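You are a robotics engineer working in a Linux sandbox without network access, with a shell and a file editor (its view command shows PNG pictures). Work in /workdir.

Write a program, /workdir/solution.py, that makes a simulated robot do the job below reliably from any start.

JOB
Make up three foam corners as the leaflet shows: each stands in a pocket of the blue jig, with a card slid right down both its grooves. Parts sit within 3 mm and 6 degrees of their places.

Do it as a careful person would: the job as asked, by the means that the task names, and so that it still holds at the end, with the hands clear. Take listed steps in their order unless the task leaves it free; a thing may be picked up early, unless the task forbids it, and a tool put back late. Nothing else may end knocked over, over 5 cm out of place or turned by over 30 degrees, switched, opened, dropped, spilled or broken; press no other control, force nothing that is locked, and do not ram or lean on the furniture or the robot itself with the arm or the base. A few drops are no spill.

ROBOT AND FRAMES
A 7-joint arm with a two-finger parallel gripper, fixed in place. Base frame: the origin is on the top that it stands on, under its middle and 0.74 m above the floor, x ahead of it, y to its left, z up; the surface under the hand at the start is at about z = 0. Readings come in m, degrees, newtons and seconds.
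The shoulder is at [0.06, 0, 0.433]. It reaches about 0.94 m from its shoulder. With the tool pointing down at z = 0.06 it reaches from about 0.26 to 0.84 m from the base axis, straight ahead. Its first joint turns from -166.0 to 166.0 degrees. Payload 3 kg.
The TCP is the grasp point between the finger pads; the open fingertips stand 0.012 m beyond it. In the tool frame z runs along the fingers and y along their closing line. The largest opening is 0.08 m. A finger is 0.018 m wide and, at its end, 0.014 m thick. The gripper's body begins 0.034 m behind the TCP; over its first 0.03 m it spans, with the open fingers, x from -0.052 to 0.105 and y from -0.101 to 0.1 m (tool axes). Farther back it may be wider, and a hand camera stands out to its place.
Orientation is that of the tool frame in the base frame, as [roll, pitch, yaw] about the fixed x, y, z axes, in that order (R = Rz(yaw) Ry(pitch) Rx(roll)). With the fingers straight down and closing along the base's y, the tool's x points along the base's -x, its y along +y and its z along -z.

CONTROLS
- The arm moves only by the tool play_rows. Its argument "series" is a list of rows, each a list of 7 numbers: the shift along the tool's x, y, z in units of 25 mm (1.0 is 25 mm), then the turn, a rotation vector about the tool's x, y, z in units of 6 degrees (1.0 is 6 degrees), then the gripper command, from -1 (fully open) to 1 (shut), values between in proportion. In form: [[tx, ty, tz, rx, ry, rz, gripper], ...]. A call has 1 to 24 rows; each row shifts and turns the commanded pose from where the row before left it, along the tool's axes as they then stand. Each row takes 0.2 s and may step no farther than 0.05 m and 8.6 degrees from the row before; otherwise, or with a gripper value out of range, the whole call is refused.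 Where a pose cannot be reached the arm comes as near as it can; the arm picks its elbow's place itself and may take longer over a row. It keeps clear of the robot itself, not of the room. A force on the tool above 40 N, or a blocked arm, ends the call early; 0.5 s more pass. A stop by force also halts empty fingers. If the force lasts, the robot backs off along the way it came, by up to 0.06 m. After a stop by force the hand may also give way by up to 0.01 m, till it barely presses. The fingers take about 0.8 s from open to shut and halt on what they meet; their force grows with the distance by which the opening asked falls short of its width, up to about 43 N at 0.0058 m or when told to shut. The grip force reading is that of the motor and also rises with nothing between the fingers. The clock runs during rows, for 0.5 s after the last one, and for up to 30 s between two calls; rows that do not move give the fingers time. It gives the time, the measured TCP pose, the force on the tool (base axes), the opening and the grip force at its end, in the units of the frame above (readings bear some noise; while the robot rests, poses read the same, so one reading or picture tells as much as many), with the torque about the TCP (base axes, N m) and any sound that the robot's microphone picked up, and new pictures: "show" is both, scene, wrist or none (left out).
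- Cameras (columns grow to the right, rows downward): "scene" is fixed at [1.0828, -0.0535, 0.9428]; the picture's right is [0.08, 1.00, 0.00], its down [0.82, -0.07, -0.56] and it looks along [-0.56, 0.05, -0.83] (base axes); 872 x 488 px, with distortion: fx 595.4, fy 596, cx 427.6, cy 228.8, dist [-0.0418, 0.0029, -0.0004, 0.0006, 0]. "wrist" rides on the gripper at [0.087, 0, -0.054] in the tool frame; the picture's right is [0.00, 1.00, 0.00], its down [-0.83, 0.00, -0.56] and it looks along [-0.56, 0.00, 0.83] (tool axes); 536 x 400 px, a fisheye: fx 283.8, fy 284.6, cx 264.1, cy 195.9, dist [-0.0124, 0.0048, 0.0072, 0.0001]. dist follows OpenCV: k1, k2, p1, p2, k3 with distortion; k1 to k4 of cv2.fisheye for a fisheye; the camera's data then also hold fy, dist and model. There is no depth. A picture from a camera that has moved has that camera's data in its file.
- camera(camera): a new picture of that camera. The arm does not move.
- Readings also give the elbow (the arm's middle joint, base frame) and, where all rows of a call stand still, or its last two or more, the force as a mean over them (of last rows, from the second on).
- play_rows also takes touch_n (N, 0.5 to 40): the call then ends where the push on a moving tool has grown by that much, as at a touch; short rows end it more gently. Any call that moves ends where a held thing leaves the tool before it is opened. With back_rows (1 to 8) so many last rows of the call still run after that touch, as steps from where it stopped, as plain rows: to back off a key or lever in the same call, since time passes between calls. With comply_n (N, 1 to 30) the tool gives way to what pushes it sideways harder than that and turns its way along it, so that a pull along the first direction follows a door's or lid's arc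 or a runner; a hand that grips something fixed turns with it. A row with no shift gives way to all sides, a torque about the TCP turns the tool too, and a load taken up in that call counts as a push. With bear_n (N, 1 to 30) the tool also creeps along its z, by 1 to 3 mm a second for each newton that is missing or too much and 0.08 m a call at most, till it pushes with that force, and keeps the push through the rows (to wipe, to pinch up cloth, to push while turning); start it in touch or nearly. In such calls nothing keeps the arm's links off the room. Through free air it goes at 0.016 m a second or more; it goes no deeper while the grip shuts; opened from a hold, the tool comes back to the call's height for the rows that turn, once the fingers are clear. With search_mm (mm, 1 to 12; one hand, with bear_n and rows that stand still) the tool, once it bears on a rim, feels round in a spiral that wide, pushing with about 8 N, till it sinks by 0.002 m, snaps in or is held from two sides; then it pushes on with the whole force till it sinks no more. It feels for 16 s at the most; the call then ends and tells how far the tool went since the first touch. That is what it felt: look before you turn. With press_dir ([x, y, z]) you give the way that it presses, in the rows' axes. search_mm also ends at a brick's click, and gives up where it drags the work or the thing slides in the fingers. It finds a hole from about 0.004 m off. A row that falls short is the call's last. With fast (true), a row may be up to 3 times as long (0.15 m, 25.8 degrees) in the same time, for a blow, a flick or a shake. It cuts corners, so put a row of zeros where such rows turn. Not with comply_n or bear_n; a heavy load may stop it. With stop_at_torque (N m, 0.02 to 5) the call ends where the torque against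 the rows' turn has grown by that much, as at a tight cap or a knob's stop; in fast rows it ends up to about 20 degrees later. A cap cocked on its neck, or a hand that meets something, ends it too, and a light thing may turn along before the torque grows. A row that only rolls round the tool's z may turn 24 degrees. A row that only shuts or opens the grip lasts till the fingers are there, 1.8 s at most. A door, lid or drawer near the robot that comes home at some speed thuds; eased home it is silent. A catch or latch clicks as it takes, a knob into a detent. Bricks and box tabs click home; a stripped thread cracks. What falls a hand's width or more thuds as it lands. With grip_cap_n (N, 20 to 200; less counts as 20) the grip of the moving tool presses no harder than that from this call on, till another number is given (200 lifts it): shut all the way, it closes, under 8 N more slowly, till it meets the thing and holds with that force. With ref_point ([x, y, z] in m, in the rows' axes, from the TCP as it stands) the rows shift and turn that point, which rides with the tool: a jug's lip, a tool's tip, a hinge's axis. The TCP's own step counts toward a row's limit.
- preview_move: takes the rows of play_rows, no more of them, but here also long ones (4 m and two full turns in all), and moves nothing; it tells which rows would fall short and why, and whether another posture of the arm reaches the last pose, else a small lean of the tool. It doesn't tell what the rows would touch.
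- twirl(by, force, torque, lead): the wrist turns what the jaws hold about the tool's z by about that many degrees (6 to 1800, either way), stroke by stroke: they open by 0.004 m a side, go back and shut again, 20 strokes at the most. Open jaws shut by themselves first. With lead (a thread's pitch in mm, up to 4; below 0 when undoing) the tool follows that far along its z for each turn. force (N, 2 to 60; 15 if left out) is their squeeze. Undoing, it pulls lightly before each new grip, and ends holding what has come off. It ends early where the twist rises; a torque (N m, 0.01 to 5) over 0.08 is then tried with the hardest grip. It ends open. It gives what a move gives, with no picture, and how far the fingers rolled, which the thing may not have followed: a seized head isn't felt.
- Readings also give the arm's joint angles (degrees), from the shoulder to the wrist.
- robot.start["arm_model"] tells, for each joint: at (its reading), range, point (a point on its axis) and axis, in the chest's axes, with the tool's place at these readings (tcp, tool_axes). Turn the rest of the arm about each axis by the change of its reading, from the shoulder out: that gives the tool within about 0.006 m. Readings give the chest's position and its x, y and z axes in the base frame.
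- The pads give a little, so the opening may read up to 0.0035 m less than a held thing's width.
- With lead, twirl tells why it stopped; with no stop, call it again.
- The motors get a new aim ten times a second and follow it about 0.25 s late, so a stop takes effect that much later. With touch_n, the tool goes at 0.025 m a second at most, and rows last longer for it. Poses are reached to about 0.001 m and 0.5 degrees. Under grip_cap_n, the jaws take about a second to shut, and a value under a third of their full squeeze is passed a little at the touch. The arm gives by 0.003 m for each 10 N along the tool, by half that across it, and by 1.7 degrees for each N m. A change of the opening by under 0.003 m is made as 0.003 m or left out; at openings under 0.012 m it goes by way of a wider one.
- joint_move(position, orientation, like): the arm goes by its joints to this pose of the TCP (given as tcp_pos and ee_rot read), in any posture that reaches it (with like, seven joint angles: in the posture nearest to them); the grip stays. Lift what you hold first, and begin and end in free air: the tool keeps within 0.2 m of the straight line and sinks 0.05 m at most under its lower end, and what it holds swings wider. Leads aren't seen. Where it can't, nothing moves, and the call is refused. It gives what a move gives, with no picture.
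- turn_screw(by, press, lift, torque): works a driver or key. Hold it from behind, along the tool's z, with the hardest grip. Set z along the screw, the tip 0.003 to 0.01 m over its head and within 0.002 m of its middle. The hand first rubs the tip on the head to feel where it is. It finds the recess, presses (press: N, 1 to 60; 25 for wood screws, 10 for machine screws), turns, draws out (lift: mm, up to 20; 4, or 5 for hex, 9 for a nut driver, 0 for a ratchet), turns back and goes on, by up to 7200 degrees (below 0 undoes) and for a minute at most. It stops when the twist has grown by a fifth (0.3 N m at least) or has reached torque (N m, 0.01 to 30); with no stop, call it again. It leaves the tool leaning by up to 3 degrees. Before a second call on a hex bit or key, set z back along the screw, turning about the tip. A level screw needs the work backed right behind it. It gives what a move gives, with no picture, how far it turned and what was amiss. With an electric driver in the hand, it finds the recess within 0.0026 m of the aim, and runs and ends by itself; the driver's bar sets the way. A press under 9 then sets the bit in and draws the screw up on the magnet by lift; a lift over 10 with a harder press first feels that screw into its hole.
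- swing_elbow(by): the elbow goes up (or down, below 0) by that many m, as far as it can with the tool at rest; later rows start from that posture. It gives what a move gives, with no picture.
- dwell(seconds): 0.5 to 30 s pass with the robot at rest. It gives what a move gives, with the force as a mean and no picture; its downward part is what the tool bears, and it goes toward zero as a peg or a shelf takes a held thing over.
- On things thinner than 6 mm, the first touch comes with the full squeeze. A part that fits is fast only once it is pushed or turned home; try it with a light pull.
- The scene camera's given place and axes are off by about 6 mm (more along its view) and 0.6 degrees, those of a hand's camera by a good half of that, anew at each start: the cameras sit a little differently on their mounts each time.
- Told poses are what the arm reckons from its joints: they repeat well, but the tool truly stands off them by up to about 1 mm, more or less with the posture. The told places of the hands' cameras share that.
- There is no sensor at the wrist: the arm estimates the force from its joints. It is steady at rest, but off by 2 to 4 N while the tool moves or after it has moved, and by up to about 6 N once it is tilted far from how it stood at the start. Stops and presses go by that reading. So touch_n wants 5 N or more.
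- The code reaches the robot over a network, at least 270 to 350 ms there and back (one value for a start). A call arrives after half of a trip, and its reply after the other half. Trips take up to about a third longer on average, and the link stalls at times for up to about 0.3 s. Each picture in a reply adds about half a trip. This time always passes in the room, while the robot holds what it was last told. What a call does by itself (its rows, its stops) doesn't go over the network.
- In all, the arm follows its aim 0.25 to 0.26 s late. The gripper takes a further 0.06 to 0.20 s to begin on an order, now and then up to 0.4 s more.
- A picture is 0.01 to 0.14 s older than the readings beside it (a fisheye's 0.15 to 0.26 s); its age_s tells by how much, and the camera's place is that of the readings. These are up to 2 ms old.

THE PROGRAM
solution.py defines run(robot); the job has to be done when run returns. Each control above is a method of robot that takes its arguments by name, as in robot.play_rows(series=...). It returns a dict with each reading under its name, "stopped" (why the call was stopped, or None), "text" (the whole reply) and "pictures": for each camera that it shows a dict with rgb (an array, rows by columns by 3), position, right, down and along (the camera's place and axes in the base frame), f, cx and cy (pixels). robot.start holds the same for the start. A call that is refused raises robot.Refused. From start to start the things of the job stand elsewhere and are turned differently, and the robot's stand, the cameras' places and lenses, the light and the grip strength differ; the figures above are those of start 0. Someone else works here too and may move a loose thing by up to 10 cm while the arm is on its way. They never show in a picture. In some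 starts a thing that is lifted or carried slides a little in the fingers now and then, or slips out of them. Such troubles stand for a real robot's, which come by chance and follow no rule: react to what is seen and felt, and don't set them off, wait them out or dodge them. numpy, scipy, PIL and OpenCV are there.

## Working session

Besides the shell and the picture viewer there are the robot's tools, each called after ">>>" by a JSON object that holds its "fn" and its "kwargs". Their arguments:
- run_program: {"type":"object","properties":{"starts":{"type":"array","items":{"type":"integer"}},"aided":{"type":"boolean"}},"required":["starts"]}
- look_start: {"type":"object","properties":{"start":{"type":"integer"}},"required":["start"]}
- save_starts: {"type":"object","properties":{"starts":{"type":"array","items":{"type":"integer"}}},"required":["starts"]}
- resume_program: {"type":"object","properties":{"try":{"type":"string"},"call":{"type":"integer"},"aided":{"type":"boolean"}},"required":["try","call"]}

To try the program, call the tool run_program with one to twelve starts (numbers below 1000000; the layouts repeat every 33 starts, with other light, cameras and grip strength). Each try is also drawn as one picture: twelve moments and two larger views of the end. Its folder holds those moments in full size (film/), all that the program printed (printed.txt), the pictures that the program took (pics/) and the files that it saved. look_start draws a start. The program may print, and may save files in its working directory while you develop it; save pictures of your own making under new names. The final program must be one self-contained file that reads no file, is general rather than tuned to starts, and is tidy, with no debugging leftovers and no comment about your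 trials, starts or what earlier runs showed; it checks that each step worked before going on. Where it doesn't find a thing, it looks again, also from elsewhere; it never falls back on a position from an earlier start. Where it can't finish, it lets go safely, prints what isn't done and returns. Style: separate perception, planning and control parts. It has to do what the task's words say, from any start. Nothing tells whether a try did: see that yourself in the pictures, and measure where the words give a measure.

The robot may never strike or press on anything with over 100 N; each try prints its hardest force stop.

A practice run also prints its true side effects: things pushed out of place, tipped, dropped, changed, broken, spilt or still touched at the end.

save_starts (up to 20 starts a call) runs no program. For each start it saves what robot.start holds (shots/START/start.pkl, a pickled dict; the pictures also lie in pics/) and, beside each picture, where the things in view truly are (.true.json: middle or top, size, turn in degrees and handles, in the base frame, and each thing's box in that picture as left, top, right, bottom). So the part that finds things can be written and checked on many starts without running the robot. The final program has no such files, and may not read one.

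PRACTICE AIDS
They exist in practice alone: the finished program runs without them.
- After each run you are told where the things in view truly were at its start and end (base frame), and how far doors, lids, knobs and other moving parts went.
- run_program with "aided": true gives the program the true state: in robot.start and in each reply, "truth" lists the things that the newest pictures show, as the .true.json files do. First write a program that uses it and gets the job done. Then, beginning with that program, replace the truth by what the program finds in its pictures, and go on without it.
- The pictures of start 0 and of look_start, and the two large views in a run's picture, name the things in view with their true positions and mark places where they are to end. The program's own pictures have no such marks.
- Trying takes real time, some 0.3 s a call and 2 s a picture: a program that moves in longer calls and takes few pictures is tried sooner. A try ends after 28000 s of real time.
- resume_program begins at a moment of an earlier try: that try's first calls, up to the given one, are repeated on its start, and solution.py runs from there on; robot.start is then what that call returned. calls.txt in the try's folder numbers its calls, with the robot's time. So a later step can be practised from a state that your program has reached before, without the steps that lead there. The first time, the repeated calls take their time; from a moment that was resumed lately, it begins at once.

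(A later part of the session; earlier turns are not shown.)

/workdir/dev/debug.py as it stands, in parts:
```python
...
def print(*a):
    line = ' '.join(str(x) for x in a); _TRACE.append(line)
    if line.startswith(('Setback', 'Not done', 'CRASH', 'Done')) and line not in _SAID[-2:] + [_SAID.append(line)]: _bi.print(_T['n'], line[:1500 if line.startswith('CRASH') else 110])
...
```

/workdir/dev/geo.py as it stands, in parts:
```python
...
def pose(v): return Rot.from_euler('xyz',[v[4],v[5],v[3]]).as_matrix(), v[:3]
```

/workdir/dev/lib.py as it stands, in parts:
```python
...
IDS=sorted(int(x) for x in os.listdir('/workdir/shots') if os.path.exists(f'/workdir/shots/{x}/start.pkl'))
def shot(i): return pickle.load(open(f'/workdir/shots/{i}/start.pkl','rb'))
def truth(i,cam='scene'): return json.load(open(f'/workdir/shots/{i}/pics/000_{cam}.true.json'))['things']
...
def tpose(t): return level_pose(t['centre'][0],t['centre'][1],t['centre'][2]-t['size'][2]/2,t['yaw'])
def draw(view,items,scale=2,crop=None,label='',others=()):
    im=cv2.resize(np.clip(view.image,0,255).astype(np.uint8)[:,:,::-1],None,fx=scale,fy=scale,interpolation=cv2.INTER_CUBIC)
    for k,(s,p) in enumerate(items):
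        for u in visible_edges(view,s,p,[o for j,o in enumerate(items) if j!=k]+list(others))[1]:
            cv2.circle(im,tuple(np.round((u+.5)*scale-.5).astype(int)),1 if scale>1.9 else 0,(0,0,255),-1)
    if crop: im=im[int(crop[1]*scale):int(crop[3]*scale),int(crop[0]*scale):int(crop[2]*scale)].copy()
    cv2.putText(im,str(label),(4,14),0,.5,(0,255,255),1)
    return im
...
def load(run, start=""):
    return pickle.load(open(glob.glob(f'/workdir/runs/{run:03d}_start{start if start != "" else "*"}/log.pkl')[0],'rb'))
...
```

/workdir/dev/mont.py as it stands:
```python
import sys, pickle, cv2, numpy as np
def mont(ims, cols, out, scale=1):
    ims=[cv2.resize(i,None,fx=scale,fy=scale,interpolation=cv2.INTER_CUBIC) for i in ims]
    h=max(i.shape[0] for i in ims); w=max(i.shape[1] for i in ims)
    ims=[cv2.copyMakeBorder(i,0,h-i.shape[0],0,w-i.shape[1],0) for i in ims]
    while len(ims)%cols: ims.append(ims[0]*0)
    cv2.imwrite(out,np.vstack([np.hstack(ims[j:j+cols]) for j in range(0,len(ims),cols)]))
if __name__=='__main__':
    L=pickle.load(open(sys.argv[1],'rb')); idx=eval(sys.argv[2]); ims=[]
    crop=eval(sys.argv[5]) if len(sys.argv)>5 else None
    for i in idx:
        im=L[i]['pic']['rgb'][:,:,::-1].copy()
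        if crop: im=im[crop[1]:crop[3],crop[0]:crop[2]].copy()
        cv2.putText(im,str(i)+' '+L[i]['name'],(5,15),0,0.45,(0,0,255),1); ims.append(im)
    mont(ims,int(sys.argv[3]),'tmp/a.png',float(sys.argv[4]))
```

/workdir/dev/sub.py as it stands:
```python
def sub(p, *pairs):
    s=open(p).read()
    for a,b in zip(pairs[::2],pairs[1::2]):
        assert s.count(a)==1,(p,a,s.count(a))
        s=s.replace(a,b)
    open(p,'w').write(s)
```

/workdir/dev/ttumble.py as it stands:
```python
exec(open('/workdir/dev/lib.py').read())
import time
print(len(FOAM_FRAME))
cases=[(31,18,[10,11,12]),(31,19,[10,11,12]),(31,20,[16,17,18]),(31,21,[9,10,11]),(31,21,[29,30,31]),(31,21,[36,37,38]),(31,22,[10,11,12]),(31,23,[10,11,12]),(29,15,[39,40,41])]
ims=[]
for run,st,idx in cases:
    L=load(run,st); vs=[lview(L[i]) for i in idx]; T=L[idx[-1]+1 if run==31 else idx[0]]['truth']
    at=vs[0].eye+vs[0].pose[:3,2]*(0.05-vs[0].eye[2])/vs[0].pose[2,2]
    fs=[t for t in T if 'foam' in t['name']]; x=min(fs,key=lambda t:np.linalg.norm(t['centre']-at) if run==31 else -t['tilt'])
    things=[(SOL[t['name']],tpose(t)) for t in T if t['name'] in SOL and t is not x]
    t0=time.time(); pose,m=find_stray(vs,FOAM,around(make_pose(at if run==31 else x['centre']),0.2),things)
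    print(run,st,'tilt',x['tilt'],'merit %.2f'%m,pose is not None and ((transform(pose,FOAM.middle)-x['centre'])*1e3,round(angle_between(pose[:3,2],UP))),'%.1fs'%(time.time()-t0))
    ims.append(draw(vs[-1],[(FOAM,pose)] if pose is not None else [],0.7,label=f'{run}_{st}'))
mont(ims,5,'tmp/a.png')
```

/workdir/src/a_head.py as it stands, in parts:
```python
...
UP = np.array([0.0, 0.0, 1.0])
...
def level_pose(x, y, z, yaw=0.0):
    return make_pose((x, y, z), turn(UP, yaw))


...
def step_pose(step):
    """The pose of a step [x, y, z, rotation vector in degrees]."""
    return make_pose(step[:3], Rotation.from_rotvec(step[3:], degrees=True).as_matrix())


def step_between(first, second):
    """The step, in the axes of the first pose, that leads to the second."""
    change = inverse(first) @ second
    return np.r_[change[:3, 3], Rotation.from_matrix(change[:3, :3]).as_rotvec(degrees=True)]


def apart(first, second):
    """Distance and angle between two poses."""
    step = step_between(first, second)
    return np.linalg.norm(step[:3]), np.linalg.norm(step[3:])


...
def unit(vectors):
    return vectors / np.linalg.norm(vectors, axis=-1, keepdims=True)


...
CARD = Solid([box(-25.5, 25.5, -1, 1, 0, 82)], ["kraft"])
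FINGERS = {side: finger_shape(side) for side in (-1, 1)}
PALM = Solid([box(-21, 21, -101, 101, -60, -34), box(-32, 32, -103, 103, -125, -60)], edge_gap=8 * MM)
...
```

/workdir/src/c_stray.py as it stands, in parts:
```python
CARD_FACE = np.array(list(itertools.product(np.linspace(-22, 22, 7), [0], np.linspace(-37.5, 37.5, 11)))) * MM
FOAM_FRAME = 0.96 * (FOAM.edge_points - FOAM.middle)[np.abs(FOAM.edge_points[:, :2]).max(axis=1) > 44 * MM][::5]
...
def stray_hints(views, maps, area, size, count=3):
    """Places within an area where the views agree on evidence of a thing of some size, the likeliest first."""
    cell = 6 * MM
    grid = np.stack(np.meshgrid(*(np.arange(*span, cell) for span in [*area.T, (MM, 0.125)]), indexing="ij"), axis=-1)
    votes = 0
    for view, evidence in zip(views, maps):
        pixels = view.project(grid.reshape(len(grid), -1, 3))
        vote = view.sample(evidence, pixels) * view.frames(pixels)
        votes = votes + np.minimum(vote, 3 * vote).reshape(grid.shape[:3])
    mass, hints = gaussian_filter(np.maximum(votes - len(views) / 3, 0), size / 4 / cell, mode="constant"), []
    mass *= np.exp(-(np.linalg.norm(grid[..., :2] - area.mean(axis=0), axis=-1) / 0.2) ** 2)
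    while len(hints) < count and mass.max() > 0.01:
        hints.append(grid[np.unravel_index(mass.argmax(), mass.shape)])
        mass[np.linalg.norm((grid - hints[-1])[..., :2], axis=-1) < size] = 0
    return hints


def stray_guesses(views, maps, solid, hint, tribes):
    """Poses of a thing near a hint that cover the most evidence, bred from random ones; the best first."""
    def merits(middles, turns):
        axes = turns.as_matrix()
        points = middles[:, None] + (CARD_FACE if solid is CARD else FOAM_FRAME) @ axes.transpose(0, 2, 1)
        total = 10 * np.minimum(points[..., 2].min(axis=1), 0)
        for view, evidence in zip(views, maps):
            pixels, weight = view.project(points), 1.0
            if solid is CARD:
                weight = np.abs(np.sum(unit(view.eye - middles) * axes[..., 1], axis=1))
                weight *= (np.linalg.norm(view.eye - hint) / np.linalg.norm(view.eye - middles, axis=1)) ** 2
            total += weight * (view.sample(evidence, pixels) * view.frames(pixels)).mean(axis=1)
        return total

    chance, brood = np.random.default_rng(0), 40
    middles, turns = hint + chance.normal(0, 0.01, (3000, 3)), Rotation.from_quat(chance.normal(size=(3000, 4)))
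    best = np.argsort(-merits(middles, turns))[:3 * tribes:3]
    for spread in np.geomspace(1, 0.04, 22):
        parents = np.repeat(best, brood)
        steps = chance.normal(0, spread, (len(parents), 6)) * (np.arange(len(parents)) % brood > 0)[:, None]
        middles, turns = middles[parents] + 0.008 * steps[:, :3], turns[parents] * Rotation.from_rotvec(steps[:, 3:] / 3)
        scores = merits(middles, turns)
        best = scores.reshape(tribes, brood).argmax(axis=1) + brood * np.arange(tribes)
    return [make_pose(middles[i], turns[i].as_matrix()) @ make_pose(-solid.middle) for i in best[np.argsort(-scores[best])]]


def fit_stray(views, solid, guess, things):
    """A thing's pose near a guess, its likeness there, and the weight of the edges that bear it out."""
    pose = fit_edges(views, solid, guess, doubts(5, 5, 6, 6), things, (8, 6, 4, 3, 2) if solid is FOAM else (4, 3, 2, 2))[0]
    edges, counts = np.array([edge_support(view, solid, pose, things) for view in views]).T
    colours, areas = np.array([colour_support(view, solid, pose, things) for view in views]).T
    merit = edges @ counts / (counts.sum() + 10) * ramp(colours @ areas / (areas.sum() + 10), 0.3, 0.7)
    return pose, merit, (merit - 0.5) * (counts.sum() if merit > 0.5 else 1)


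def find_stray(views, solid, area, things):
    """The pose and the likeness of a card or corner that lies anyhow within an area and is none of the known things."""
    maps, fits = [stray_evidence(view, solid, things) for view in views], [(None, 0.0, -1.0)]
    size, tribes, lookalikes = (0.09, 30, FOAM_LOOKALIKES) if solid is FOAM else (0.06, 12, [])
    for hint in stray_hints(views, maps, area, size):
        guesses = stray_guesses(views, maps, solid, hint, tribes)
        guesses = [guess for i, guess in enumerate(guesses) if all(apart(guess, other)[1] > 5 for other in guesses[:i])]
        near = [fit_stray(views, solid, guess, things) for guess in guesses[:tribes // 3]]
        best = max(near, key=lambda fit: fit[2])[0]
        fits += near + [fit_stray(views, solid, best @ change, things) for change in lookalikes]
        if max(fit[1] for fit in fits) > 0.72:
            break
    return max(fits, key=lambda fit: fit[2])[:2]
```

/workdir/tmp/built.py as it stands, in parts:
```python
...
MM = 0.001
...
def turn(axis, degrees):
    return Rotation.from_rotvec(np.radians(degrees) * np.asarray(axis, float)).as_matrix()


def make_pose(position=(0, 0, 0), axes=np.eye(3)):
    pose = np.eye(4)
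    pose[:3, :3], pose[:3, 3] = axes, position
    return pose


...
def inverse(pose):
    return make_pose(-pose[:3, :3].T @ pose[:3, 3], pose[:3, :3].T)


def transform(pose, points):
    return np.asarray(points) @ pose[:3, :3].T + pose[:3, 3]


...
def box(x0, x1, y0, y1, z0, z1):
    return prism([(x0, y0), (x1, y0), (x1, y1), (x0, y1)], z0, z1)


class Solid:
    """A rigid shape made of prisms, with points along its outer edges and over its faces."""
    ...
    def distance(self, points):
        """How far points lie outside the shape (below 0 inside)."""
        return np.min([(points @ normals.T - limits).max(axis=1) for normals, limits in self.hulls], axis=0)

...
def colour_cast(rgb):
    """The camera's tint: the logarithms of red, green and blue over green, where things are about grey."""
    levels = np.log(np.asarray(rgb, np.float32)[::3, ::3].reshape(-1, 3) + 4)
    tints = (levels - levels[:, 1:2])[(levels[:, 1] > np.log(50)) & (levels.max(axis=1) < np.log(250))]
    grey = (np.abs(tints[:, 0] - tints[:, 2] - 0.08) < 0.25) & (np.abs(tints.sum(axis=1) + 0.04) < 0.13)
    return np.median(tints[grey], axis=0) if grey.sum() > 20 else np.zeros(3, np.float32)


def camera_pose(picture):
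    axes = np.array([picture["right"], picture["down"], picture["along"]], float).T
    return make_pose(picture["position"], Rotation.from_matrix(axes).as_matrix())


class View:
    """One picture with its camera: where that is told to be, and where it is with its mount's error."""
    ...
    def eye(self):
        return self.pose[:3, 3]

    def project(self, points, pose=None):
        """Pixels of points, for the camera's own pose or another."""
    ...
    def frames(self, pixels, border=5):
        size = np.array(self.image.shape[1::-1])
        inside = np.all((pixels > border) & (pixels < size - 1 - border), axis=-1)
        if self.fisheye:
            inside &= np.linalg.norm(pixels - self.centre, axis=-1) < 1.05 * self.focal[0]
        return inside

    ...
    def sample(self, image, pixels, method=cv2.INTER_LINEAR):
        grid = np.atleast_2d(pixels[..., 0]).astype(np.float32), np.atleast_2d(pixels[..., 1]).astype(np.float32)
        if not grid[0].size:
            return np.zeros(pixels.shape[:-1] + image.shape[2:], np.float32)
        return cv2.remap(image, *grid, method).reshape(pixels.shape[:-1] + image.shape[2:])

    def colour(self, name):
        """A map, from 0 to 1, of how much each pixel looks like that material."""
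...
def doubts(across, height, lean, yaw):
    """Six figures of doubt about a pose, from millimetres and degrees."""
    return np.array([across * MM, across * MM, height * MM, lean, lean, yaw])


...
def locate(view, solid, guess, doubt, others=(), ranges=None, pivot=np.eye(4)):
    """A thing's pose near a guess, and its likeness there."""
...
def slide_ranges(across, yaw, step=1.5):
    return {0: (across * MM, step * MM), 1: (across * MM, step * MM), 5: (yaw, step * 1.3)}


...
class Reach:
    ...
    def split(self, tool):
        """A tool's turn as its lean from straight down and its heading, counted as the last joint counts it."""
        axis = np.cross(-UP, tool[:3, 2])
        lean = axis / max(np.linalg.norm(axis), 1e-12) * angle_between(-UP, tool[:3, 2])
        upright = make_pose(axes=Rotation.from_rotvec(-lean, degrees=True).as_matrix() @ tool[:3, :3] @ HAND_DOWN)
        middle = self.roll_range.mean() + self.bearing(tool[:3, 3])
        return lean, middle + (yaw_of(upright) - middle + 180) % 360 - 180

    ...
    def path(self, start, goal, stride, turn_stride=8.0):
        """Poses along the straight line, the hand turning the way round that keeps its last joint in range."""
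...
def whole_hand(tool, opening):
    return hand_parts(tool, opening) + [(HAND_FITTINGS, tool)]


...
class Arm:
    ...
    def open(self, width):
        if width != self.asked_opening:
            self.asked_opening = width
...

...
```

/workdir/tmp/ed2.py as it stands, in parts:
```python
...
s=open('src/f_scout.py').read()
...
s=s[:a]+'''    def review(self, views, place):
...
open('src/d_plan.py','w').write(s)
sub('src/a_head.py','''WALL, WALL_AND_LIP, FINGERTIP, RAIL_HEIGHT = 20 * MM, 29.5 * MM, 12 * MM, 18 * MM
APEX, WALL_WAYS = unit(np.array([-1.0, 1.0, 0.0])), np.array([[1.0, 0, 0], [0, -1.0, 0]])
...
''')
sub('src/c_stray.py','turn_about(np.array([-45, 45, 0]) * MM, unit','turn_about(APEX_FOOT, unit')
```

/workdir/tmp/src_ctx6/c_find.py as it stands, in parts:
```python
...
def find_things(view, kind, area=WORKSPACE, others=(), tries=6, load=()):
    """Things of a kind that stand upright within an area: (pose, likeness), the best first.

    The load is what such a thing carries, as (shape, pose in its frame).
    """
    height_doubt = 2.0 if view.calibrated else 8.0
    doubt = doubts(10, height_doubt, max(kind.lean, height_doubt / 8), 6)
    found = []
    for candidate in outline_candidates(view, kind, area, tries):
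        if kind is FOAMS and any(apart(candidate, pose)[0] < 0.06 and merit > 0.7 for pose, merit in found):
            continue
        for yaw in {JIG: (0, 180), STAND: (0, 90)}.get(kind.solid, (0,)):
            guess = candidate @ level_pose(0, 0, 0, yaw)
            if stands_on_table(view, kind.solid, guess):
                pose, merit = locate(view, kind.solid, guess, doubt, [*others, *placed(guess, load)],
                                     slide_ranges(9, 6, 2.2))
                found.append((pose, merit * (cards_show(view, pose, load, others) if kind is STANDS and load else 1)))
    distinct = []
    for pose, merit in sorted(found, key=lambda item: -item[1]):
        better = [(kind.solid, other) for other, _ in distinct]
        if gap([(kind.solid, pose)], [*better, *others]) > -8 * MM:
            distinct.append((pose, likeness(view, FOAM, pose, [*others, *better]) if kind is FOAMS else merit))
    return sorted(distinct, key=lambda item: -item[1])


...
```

View /workdir/tmp/a.png

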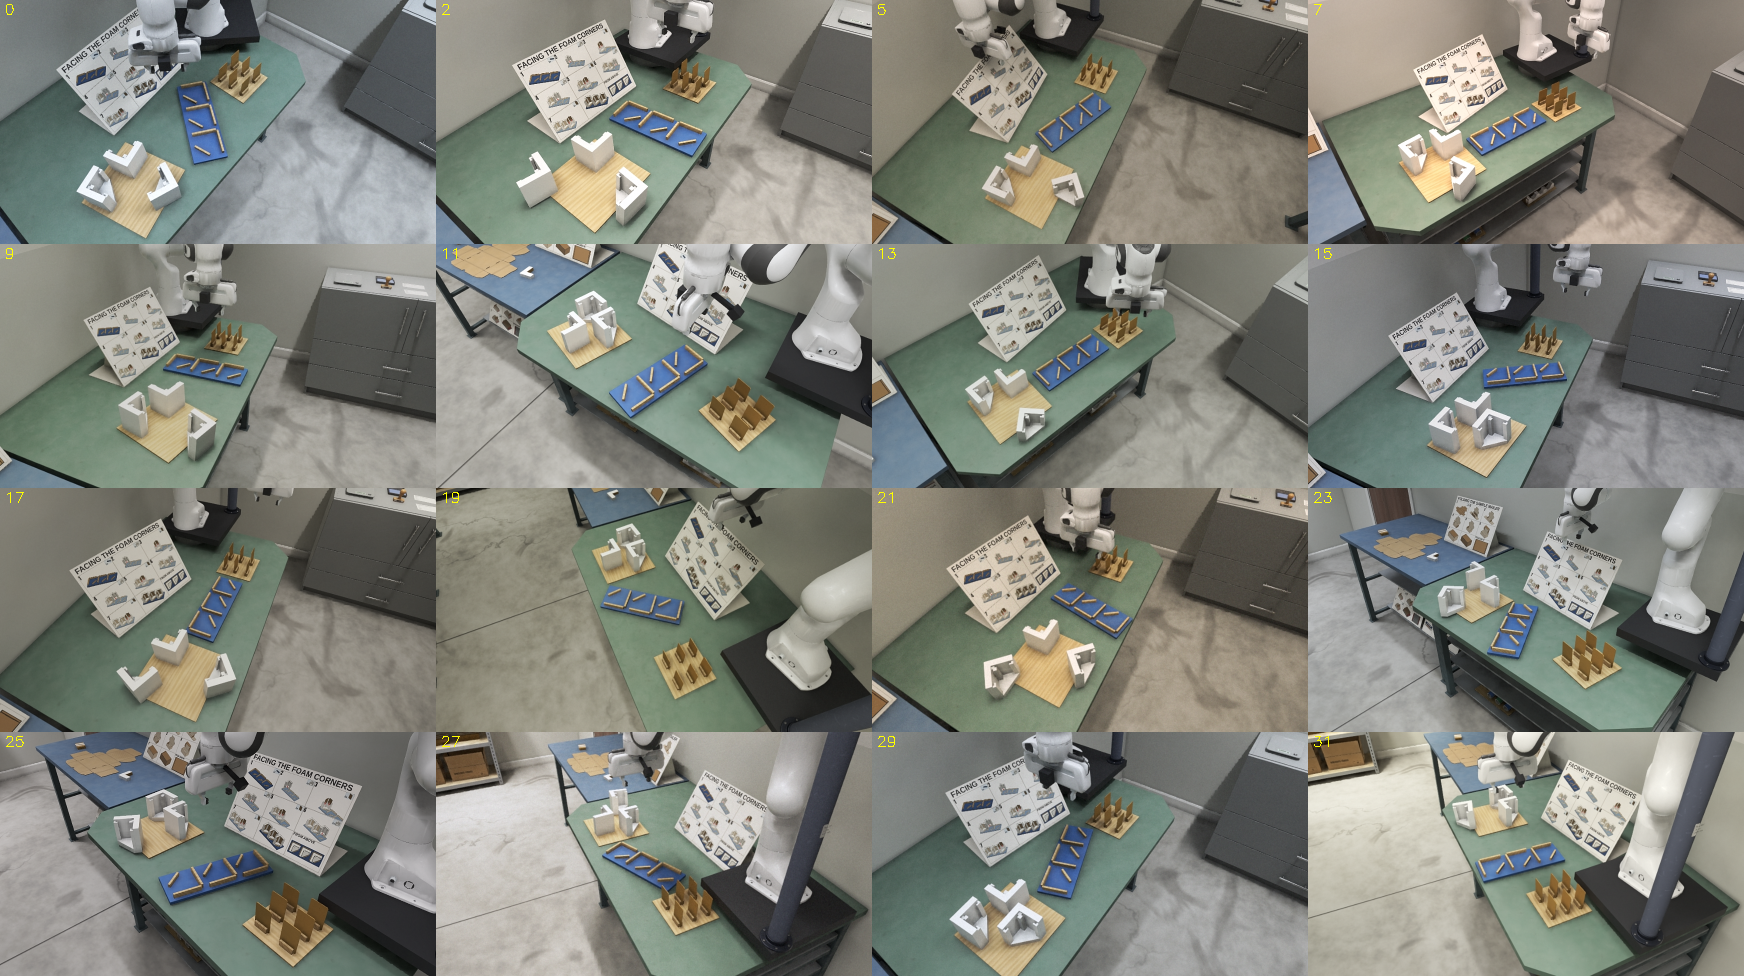

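```bash
cd /workdir; cat > dev/tleaf.py <<'EOF'
exec(open('/workdir/dev/lib.py').read())
import re
SLAB=Solid([box(-210,210,0,120,0,328)],edge_gap=.05,skin_gap=.1)
LEANING=make_pose((0,-.0965,0),turn([1,0,0],-36))
def leaf_truth(i):
    for cam in ('scene','wrist'):
        for t in truth(i,cam):
            if 'leaflet' in t['name']: return tpose(t)
    for f in glob.glob(f'/workdir/runs/*_start{i}/log.pkl'):
        for e in pickle.load(open(f,'rb')):
            for t in e['truth'] or []:
                if 'leaflet' in t['name']: return tpose(t)
LP='/workdir/tmp/leaf.pkl'
if not os.path.exists(LP): pickle.dump({i:leaf_truth(i) for i in IDS},open(LP,'wb'))
LEAF=pickle.load(open(LP,'rb'))
HP=np.vstack([transform(p,np.vstack([s.edge_points,s.skin])) for s,p in whole_hand(np.eye(4),0.046)])[::3]
def lgap(tool,i): return SLAB.distance(transform(inverse(LEAF[i]@LEANING)@tool,HP)).min()
if __name__=='__main__' and len(sys.argv)>1:
    print([i for i in IDS if LEAF[i] is None])
    for f in sorted(glob.glob('/workdir/runs/0[123]*_start*/trace.txt')):
        i=int(f.split('start')[1].split('/')[0])
        if LEAF.get(i) is None: continue
        best=(1,'')
        for l in open(f):
            m=re.match(r'(\d+) \d+s (\S+) n\d+ p\[(.*?)\] r\[(.*?)\]',l)
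            if m:
                tool=make_pose(np.array(m[3].split(),float)*MM,Rotation.from_euler('xyz',[float(x) for x in m[4].split(',')],degrees=True).as_matrix())
                best=min(best,(lgap(tool,i),m[1]+' '+m[2]))
        print(f.split('/')[3],'%.0f'%(best[0]*1e3),best[1])
EOF
python3 dev/tleaf.py 1
```

```text
[28, 31, 32]
014_start13 73 44 feel<grip_corner<pick_corner
014_start26 118 185 picture<wrist<new
015_start0 119 98 open<release<insert_card
015_start12 37 1 picture<scene<new
015_start13 73 38 feel<grip_corner<pick_corner
015_start4 29 201 feel<lower_corner<seat_corner
016_start13 73 23 feel<grip_corner<pick_corner
016_start6 112 23 pinch<take<grip_corner
018_start13 73 24 feel<grip_corner<pick_corner
018_start6 84 212 open<release<seat_corner
019_start1 103 656 picture<wrist<new
019_start10 69 26 feel<grip_corner<pick_corner
019_start11 62 39 picture<wrist<new
019_start14 92 28 move<pick_corner<seat_corner
019_start15 110 286 feel<grip_corner<pick_corner
019_start16 87 40 open<release<seat_corner
019_start17 105 230 open<release<seat_corner
019_start2 62 38 open<release<seat_corner
019_start5 42 1 picture<scene<new
019_start7 61 28 move<pick_corner<seat_corner
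019_start8 108 234 feel<face_wall<advance
019_start9 72 40 open<release<seat_corner
020_start2 177 22 pinch<take<grip_card
021_start2 176 21 feel<grip_card<pick_card
022_start2 175 70 drag<run
023_start2 177 23 pinch<take<pinch_card
024_start2 210 1 run
025_start2 229 19 feel<again<run
026_start2 210 15 go<run
027_start2 177 22 pinch<take<pinch_card
028_start2 177 24 pinch<take<pinch_card
029_start1 102 237 move<travel<look_at
029_start14 92 26 feel<grip_corner<pick_corner
029_start15 40 183 move<travel<look_at
029_start4 32 426 feel<seat_corner<advance
029_start5 42 1 picture<scene<new
029_start8 108 291 feel<face_wall<advance
030_start18 102 24 feel<grip_corner<pick_corner
030_start19 61 78 feel<grip_corner<pick_corner
030_start20 94 68 feel<rest_corner<seat_corner
030_start21 69 95 open<release<seat_corner
030_start22 98 30 move<carry_corner<seat_corner
030_start29 126 104 move<travel<look_at
031_start18 102 25 pinch<take<grip_corner
031_start19 86 1 picture<scene<new
031_start20 135 21 picture<wrist<new
031_start21 131 26 pinch<take<grip_corner
031_start22 126 29 move<carry_corner<seat_corner
031_start23 46 1 picture<scene<new
031_start24 63 23 feel<grip_corner<pick_corner
031_start29 132 25 feel<grip_corner<pick_corner
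032_start18 13 31 move<run
032_start21 -41 34 move<run
032_start25 12 36 move<run
```

```bash
cd /workdir; cat > tmp/ed4.py <<'EOF'
import sys; sys.path.insert(0,'/workdir/dev')
from sub import sub
s=open('src/c_stray.py').read()
a=s.index('def stray_guesses('); b=s.index('def fit_stray(')
s=s[:a]+'''def breed(merits, mean, scatter, spread, tribes):
    """Rows of figures that have the most merit, bred from random ones round a mean; the best first."""
    chance, brood = np.random.default_rng(0), 40
    rows = mean + scatter * chance.uniform(-1, 1, (4000, len(mean)))
    best = np.argsort(-merits(rows))[:3 * tribes:3]
    for scale in np.geomspace(1, 0.04, 22):
        changes = chance.normal(0, scale, (tribes, brood, len(mean))) * spread
        changes[:, 0] = 0
        rows = (rows[best, None] + changes).reshape(-1, len(mean))
        scores = merits(rows)
        best = scores.reshape(tribes, brood).argmax(axis=1) + brood * np.arange(tribes)
    return rows[best[np.argsort(-scores[best])]]


def evidence_at(view, evidence, points):
    pixels = view.project(points)
    return view.sample(evidence, pixels) * view.frames(pixels)


def stray_guesses(views, maps, solid, hint, tribes):
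    """Poses of a thing near a hint that cover the most evidence; the best first."""
    def merits(rows):
        middles, axes = rows[:, :3], Rotation.from_rotvec(rows[:, 3:], degrees=True).as_matrix()
        points = middles[:, None] + (CARD_FACE if solid is CARD else FOAM_FRAME) @ axes.transpose(0, 2, 1)
        total = 10 * np.minimum(points[..., 2].min(axis=1), 0)
        for view, evidence in zip(views, maps):
            weight = 1.0
            if solid is CARD:
                weight = np.abs(np.sum(unit(view.eye - middles) * axes[..., 1], axis=1))
                weight *= (np.linalg.norm(view.eye - hint) / np.linalg.norm(view.eye - middles, axis=1)) ** 2
            total += weight * evidence_at(view, evidence, points).mean(axis=1)
        return total

    rows = breed(merits, np.r_[hint, 0, 0, 0], doubts(15, 15, 160, 160), doubts(8, 8, 22, 22), tribes)
    return [step_pose(row) @ make_pose(-solid.middle) for row in rows]


'''+s[b:]
s=s.replace('''        pixels = view.project(grid.reshape(len(grid), -1, 3))
        vote = view.sample(evidence, pixels) * view.frames(pixels)
''','''        vote = evidence_at(view, evidence, grid.reshape(len(grid), -1, 3))
''')
s+='''

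def find_leaflet(view, jig, others):
    """The pose and the likeness of the leaflet, which leans back somewhere near the jig."""
    def merits(rows):
        axes = Rotation.from_rotvec(rows[:, 2:] * UP, degrees=True).as_matrix() @ LEANING
        feet = rows[:, None] * [1, 1, 0]
        inside, outside = (evidence_at(view, evidence, feet + points @ axes.transpose(0, 2, 1)) for points in rims)
        facing = np.einsum("ni,ni->n", axes[..., 1], unit(feet[:, 0] - view.eye)) > 0.15
        return facing * (inside.mean(axis=1) + (inside - outside).mean(axis=1))

    face = LEAFLET.edge_points[LEAFLET.edge_points[:, 1] == 0][::5]
    rims = [LEAFLET.middle + (face - LEAFLET.middle) * scale for scale in (0.9, 1.1)]
    evidence = cv2.GaussianBlur(2 * view.colour("pale") - 1, (0, 0), 2.5)
    rows = breed(merits, np.r_[jig[:2, 3], 0], [0.5, 0.5, 180], [0.04, 0.04, 12], 30)
    guesses = [level_pose(x, y, 0, yaw) @ make_pose(axes=LEANING) for x, y, yaw in rows]
    fits = [locate(view, LEAFLET, guess, doubts(12, 12, 2, 2), others, slide_ranges(15, 4, 3))
            for i, guess in enumerate(guesses) if all(apart(guess, other)[0] > 0.02 for other in guesses[:i])]
    return max(fits, key=lambda fit: fit[1])
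'''
open('src/c_stray.py','w').write(s)
sub('src/a_head.py','''FINGERS = {side''','''LEAFLET, LEANING = Solid([box(-210, 210, 0, 2, 0, 324)], ["pale"], 6 * MM, 20 * MM), turn([1, 0, 0], -35)
FINGERS = {side''')
EOF
python3 tmp/ed4.py; cat > dev/tleaf2.py <<'EOF'
exec(open('/workdir/dev/lib.py').read())
import time
LEAF=pickle.load(open('/workdir/tmp/leaf.pkl','rb')); ims=[]
for i in IDS:
    d=shot(i); p=d['pictures']['scene']; tool=make_pose(d['tcp_pos'],Rotation.from_euler('xyz',d['ee_rot'],degrees=True).as_matrix())
    v=View(p,colour_cast(p['rgb']),camera_pose(p),tool=tool,opening=.08); T=truth(i); jig=[tpose(t) for t in T if t['name']=='corner jig'][0]
    t0=time.time(); pose,m=find_leaflet(v,jig,[])
    e=step_between(LEAF[i],pose@make_pose(axes=LEANING.T)) if LEAF[i] is not None else np.zeros(6)
    print(i,'%.2f'%m,(e[:3]*1e3).round(),e[3:].round(),'%.1fs'%(time.time()-t0))
    ims.append(draw(v,[(LEAFLET,pose)],.35,label=i))
mont(ims,6,'tmp/a.png')
EOF
python3 dev/tleaf2.py
```

```text
0 0.61 [-9. 14.  3.] [   2.    1. -151.] 1.2s
1 0.65 [-21.  68.   0.] [  -1.    1. -127.] 1.5s
2 0.68 [ 26. -82.  -8.] [-2. -1. -5.] 1.5s
4 0.62 [ 11. -94.  14.] [5. 1. 0.] 1.5s
5 0.77 [-30.  76. -14.] [  -2.    4. -129.] 1.5s
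6 0.71 [ 21. -94.   6.] [ 4. -0. -1.] 1.2s
7 0.60 [ -12. -100.    0.] [5. 1. 0.] 1.3s
8 0.38 [306.  57.  -3.] [ -1.  -1. -41.] 1.3s
9 0.73 [-10. -96.   3.] [ 5.  0. -0.] 1.3s
10 0.67 [ 19. -91.  -2.] [ 4. -0. -1.] 1.4s
11 0.73 [  6. -92.   1.] [ 2. -2. -2.] 1.2s
12 0.74 [  7. -98.  10.] [ 5.  0. -0.] 1.4s
13 0.59 [-22.  57.  10.] [   1.    3. -122.] 1.6s
14 0.65 [  18. -106.    8.] [ 4. -0. -1.] 1.4s
15 0.67 [  -5. -102.   -4.] [2. 3. 3.] 1.3s
16 0.73 [-11. -93.   4.] [4. 1. 1.] 1.4s
17 0.55 [ 13. -83.   4.] [ 3.  0. -0.] 1.2s
18 0.69 [ -5. -95.   9.] [5. 1. 0.] 1.2s
19 0.69 [ -6. -94.   6.] [5. 0. 0.] 1.4s
20 0.73 [  8. -93.   7.] [ 5. -1. -1.] 1.4s
21 0.65 [  20. -112.    8.] [ 4. -1. -1.] 1.1s
22 0.66 [32. 20.  7.] [  2.  -1. 146.] 1.4s
23 0.82 [ -3. -85.   6.] [5. 0. 1.] 1.3s
24 0.61 [ 495. -118.   -4.] [-2.  1. 30.] 1.2s
25 0.79 [-19. -65. -15.] [-0.  2.  5.] 1.5s
26 0.74 [ -15. -109.    4.] [4. 1. 1.] 1.3s
27 0.56 [-19. -97.  -2.] [ 1. -1. -1.] 1.1s
28 0.64 [0. 0. 0.] [0. 0. 0.] 1.3s
29 0.76 [ -5. -99.   8.] [3. 1. 0.] 1.4s
30 0.62 [-13. -97.   2.] [ 4. -0. -1.] 1.7s
31 0.67 [0. 0. 0.] [0. 0. 0.] 1.7s
32 0.58 [0. 0. 0.] [0. 0. 0.] 1.3s
36 0.60 [  7. -88.   0.] [3. 1. 0.] 1.4s
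```

View /workdir/tmp/a.png

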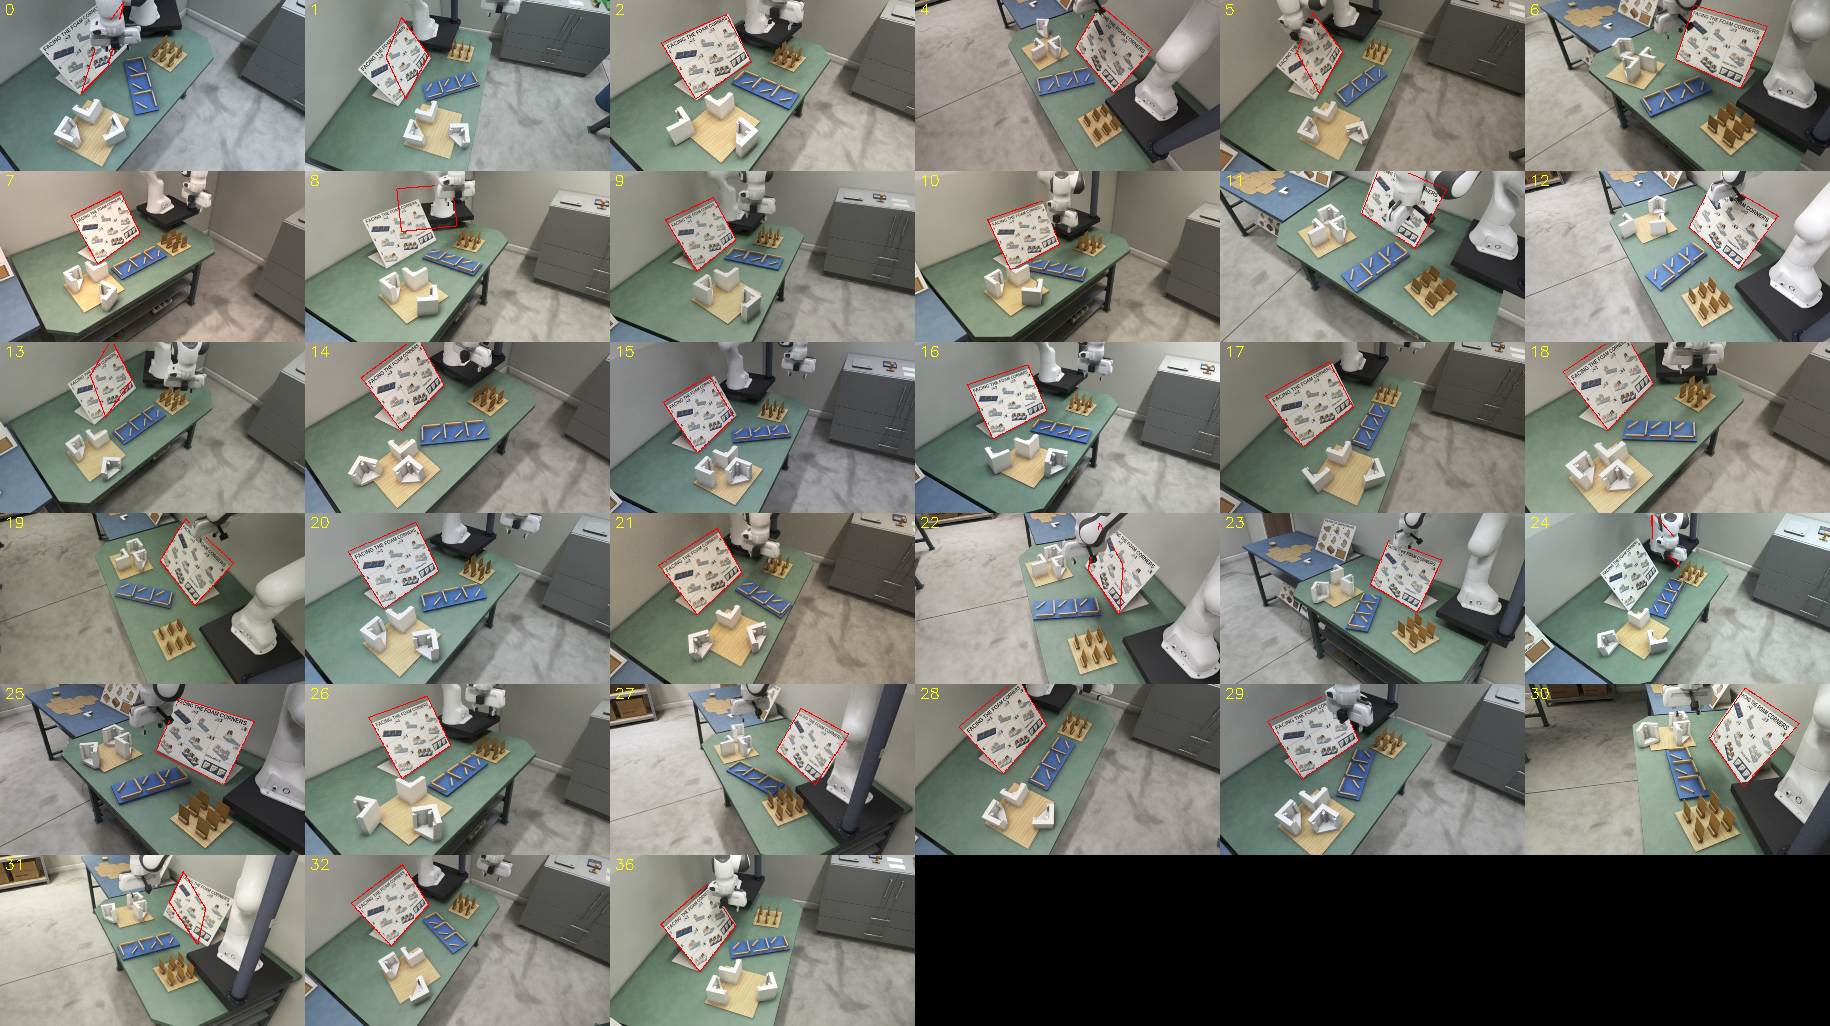

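```bash
cd /workdir; python3 - <<'EOF'
import sys; sys.path.insert(0,'/workdir/dev')
from sub import sub
sub('src/a_head.py','box(-210, 210, 0, 2, 0, 324)','box(-210, 210, 0, 2, 0, 300)','turn([1, 0, 0], -35)','turn([1, 0, 0], -30)')
sub('src/c_stray.py','''        facing = np.einsum("ni,ni->n", axes[..., 1], unit(feet[:, 0] - view.eye)) > 0.15
''','''        facing = np.einsum("ni,ni->n", axes[..., 1], unit(feet[:, 0] - jig[:3, 3])) > 0.5
''','''    guesses = [level_pose(x, y, 0, yaw) @ make_pose(axes=LEANING) for x, y, yaw in rows]
    fits = [locate(view, LEAFLET, guess, doubts(12, 12, 2, 2), others, slide_ranges(15, 4, 3))
            for i, guess in enumerate(guesses) if all(apart(guess, other)[0] > 0.02 for other in guesses[:i])]
    return max(fits, key=lambda fit: fit[1])
''','''    guess = level_pose(*rows[0, :2], 0, rows[0, 2]) @ make_pose(axes=LEANING)
    return locate(view, LEAFLET, guess, doubts(12, 12, 1, 2), others, slide_ranges(18, 5, 3))
''','which leans back somewhere near the jig','which leans back near the jig and faces it')
EOF
python3 dev/tleaf2.py
```

```text
0 0.93 [  3. -96.  10.] [-0. -0.  0.] 0.4s
1 1.00 [  4. -87.   7.] [ 0. -0.  1.] 0.4s
2 0.96 [ 17. -93.   8.] [ 0. -1. -1.] 0.4s
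4 0.93 [  9. -91.   8.] [1. 1. 1.] 0.4s
5 0.98 [ -5. -93.  -1.] [0. 0. 0.] 0.4s
6 0.88 [ 15. -78. -10.] [-0.  1.  1.] 0.4s
7 1.00 [-12. -99.  -1.] [0. 0. 0.] 0.4s
8 1.00 [  -4. -101.    1.] [-0.  0. -0.] 0.4s
9 1.00 [ -7. -94.   0.] [-0.  0. -0.] 0.4s
10 0.95 [  11. -102.    7.] [ 0. -0. -0.] 0.4s
11 0.78 [  6. -95.   5.] [-0. -0. -1.] 0.4s
12 0.91 [  1. -90.  -1.] [1. 1. 1.] 0.4s
13 1.00 [ -10. -107.   -2.] [-0.  1. -1.] 0.4s
14 0.97 [ 30. -94.  -9.] [ 0. -2. -2.] 0.4s
15 0.96 [  10. -100.   -7.] [ 0. -1. -1.] 0.4s
16 1.00 [ -9. -89.  -0.] [0. 1. 1.] 0.4s
17 0.90 [ 14. -81.   2.] [-0.  0.  0.] 0.4s
18 0.97 [  8. -81. -10.] [ 1. -1. -1.] 0.4s
19 1.00 [ -4. -95.   9.] [ 0.  0. -0.] 0.4s
20 0.96 [ 12. -86.  -0.] [ 0. -2. -1.] 0.4s
21 0.96 [  27. -102.   -7.] [ 1. -2. -3.] 0.4s
22 0.29 [ 211. -528.    4.] [  0.  -0. 178.] 0.4s
23 0.98 [ -9. -78.  -1.] [0. 1. 2.] 0.4s
24 1.00 [ -13. -102.   -3.] [-0.  1.  1.] 0.4s
25 0.95 [ -9. -75.   2.] [0. 0. 0.] 0.4s
26 0.99 [  -7. -102.   -3.] [-1.  0.  0.] 0.4s
27 0.24 [ 187. -787.   -1.] [   0.    0. -109.] 0.4s
28 1.00 [0. 0. 0.] [0. 0. 0.] 0.4s
29 0.95 [  3. -82. -12.] [ 1. -1. -1.] 0.4s
30 0.93 [-21. -94.  -3.] [-0.  1.  1.] 0.4s
31 0.95 [0. 0. 0.] [0. 0. 0.] 0.4s
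32 0.99 [0. 0. 0.] [0. 0. 0.] 0.4s
36 0.95 [ 13. -83.  -9.] [ 0.  0. -0.] 0.4s
```

```bash
cd /workdir; python3 - <<'EOF'
import sys; sys.path.insert(0,'/workdir/dev')
from sub import sub
sub('src/c_stray.py','''        inside, outside = (evidence_at(view, evidence, feet + points @ axes.transpose(0, 2, 1)) for points in rims)
''','''        inside, outside = (feet + points @ axes.transpose(0, 2, 1) for points in rims)
        within, beyond = (evidence_at(view, evidence, points).mean(axis=1) for points in (inside, outside))
        on_table = evidence_at(view, view.colour("table"), outside[:, rims[1][:, 2] < 0]).mean(axis=1)
''','''        return facing * (inside.mean(axis=1) + (inside - outside).mean(axis=1))
''','''        return facing * (2 * within - beyond + on_table)
''')
EOF
python3 dev/tleaf2.py | awk '{printf "%s:%s ", $1,$2} END {print ""}'; grep -n "low_points\|(FOAM, CARD)" src/*.py
```

```text
0:0.94 1:1.00 2:0.96 4:0.93 5:0.98 6:0.95 7:0.32 8:1.00 9:1.00 10:0.27 11:0.78 12:0.92 13:1.00 14:0.97 15:0.96 16:1.00 17:0.90 18:0.97 19:1.00 20:0.96 21:1.00 22:0.94 23:0.98 24:1.00 25:0.93 26:0.99 27:0.86 28:0.96 29:0.95 30:0.39 31:0.95 32:0.99 36:1.00 
src/c_stray.py:22:    hidden = covered(view.hand + [thing for thing in things if thing[0] in (FOAM, CARD)])
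src/d_plan.py:121:def low_points(parts):
src/d_plan.py:128:    points = low_points(parts)
src/d_plan.py:138:    return min(gap(parts, things), low_points(parts)[:, 2].min() - 6 * MM)
src/d_plan.py:229:    tall = [thing for thing in things if thing[0] in (FOAM, CARD)]
src/d_plan.py:233:    points = transform(inverse(start), low_points([load[0], *whole_hand(start, WALL)])[::5])
src/d_stray.py:18:        beyond, above = transform(inverse(edge), low_points(parts))[:, 1:].T
src/d_stray.py:63:    place, tall = footing(card), [thing for thing in things if thing[0] in (FOAM, CARD)]
src/d_stray.py:135:    tall = [thing for thing in things if thing[0] in (FOAM, CARD)]
src/g_job.py:42:            if self.held in (FOAM, CARD):
```

```bash
cd /workdir; python3 - <<'EOF'
import sys; sys.path.insert(0,'/workdir/dev')
from sub import sub
sub('src/c_stray.py','''    guess = level_pose(*rows[0, :2], 0, rows[0, 2]) @ make_pose(axes=LEANING)
    return locate(view, LEAFLET, guess, doubts(12, 12, 1, 2), others, slide_ranges(18, 5, 3))
''','''    guesses = distinct([level_pose(x, y, 0, yaw) @ make_pose(axes=LEANING) for x, y, yaw in rows])
    fits = [locate(view, LEAFLET, guess, doubts(12, 12, 1, 2), others, slide_ranges(18, 5, 3)) for guess in guesses[:6]]
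    return max(fits, key=lambda fit: fit[1])
''','[0.04, 0.04, 12], 30)','[0.04, 0.04, 12], 60)',
'''        guesses = stray_guesses(views, maps, solid, hint, tribes)
        guesses = [guess for i, guess in enumerate(guesses) if all(apart(guess, other)[1] > 5 for other in guesses[:i])]
''','''        guesses = distinct(stray_guesses(views, maps, solid, hint, tribes))
''','''def evidence_at(''','''def distinct(poses):
    return [pose for i, pose in enumerate(poses) if all(apart(pose, other)[1] > 5 for other in poses[:i])]


def evidence_at(''')
sub('src/c_find.py','''    distinct = []
''','''    kept = []
''','for other, _ in distinct]','for other, _ in kept]','distinct.append(','kept.append(','return sorted(distinct,','return sorted(kept,')
EOF
python3 dev/tleaf2.py | awk '{printf "%s:%s %s | ", $1,$2,$NF} END {print ""}'; python3 dev/tleaf2.py | grep -v -E "\[ *-?[0-9]+\. +-(7|8|9|10)[0-9]\. "; python3 dev/ttumble.py
```

```text
0:0.94 1.1s | 1:1.00 1.1s | 2:0.97 1.0s | 4:0.93 1.1s | 5:0.99 1.0s | 6:0.95 1.1s | 7:1.00 1.0s | 8:1.00 1.0s | 9:1.00 1.0s | 10:0.32 1.0s | 11:0.78 1.0s | 12:0.92 1.0s | 13:1.00 1.1s | 14:0.97 1.0s | 15:0.96 1.0s | 16:1.00 1.0s | 17:0.90 1.0s | 18:0.97 1.0s | 19:1.00 1.0s | 20:0.96 1.0s | 21:1.00 1.0s | 22:0.94 1.0s | 23:0.98 1.0s | 24:1.00 1.0s | 25:0.95 1.0s | 26:0.99 1.0s | 27:0.86 1.0s | 28:1.00 1.1s | 29:0.95 1.0s | 30:0.45 1.0s | 31:0.95 1.1s | 32:0.99 1.0s | 36:1.00 1.0s | 
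10 0.32 [31. 33. -5.] [ -0.  -0. -53.] 1.0s
21 1.00 [  19. -113.    9.] [-0. -0. -1.] 1.0s
28 1.00 [0. 0. 0.] [0. 0. 0.] 1.0s
30 0.45 [-202. -587.    1.] [ -1.   1. 104.] 1.1s
31 0.95 [0. 0. 0.] [0. 0. 0.] 1.1s
32 0.99 [0. 0. 0.] [0. 0. 0.] 1.1s
97
31 18 tilt 24 merit 0.86 (array([ 0.19,  0.07, -0.65]), 24) 2.5s
31 19 tilt 6 merit 0.84 (array([-0.23, -1.58, -0.74]), 6) 2.4s
31 20 tilt 7 merit 0.89 (array([ 1.07,  0.64, -0.24]), 7) 2.5s
31 21 tilt 5 merit 0.92 (array([ 0.45, -0.64, -0.5 ]), 4) 2.5s
31 21 tilt 0 merit 0.92 (array([-0.5 ,  0.29, -0.24]), 0) 2.5s
31 21 tilt 90 merit 0.33 (array([110.38,  28.91,  -2.7 ]), 127) 7.5s
31 22 tilt 10 merit 0.93 (array([-0.22,  0.11, -0.44]), 10) 2.8s
31 23 tilt 0 merit 0.40 (array([-7.28, 41.17, -9.61]), 128) 7.3s
29 15 tilt 90 merit 0.93 (array([ 3.63, -0.6 , -0.54]), 90) 2.8s
```

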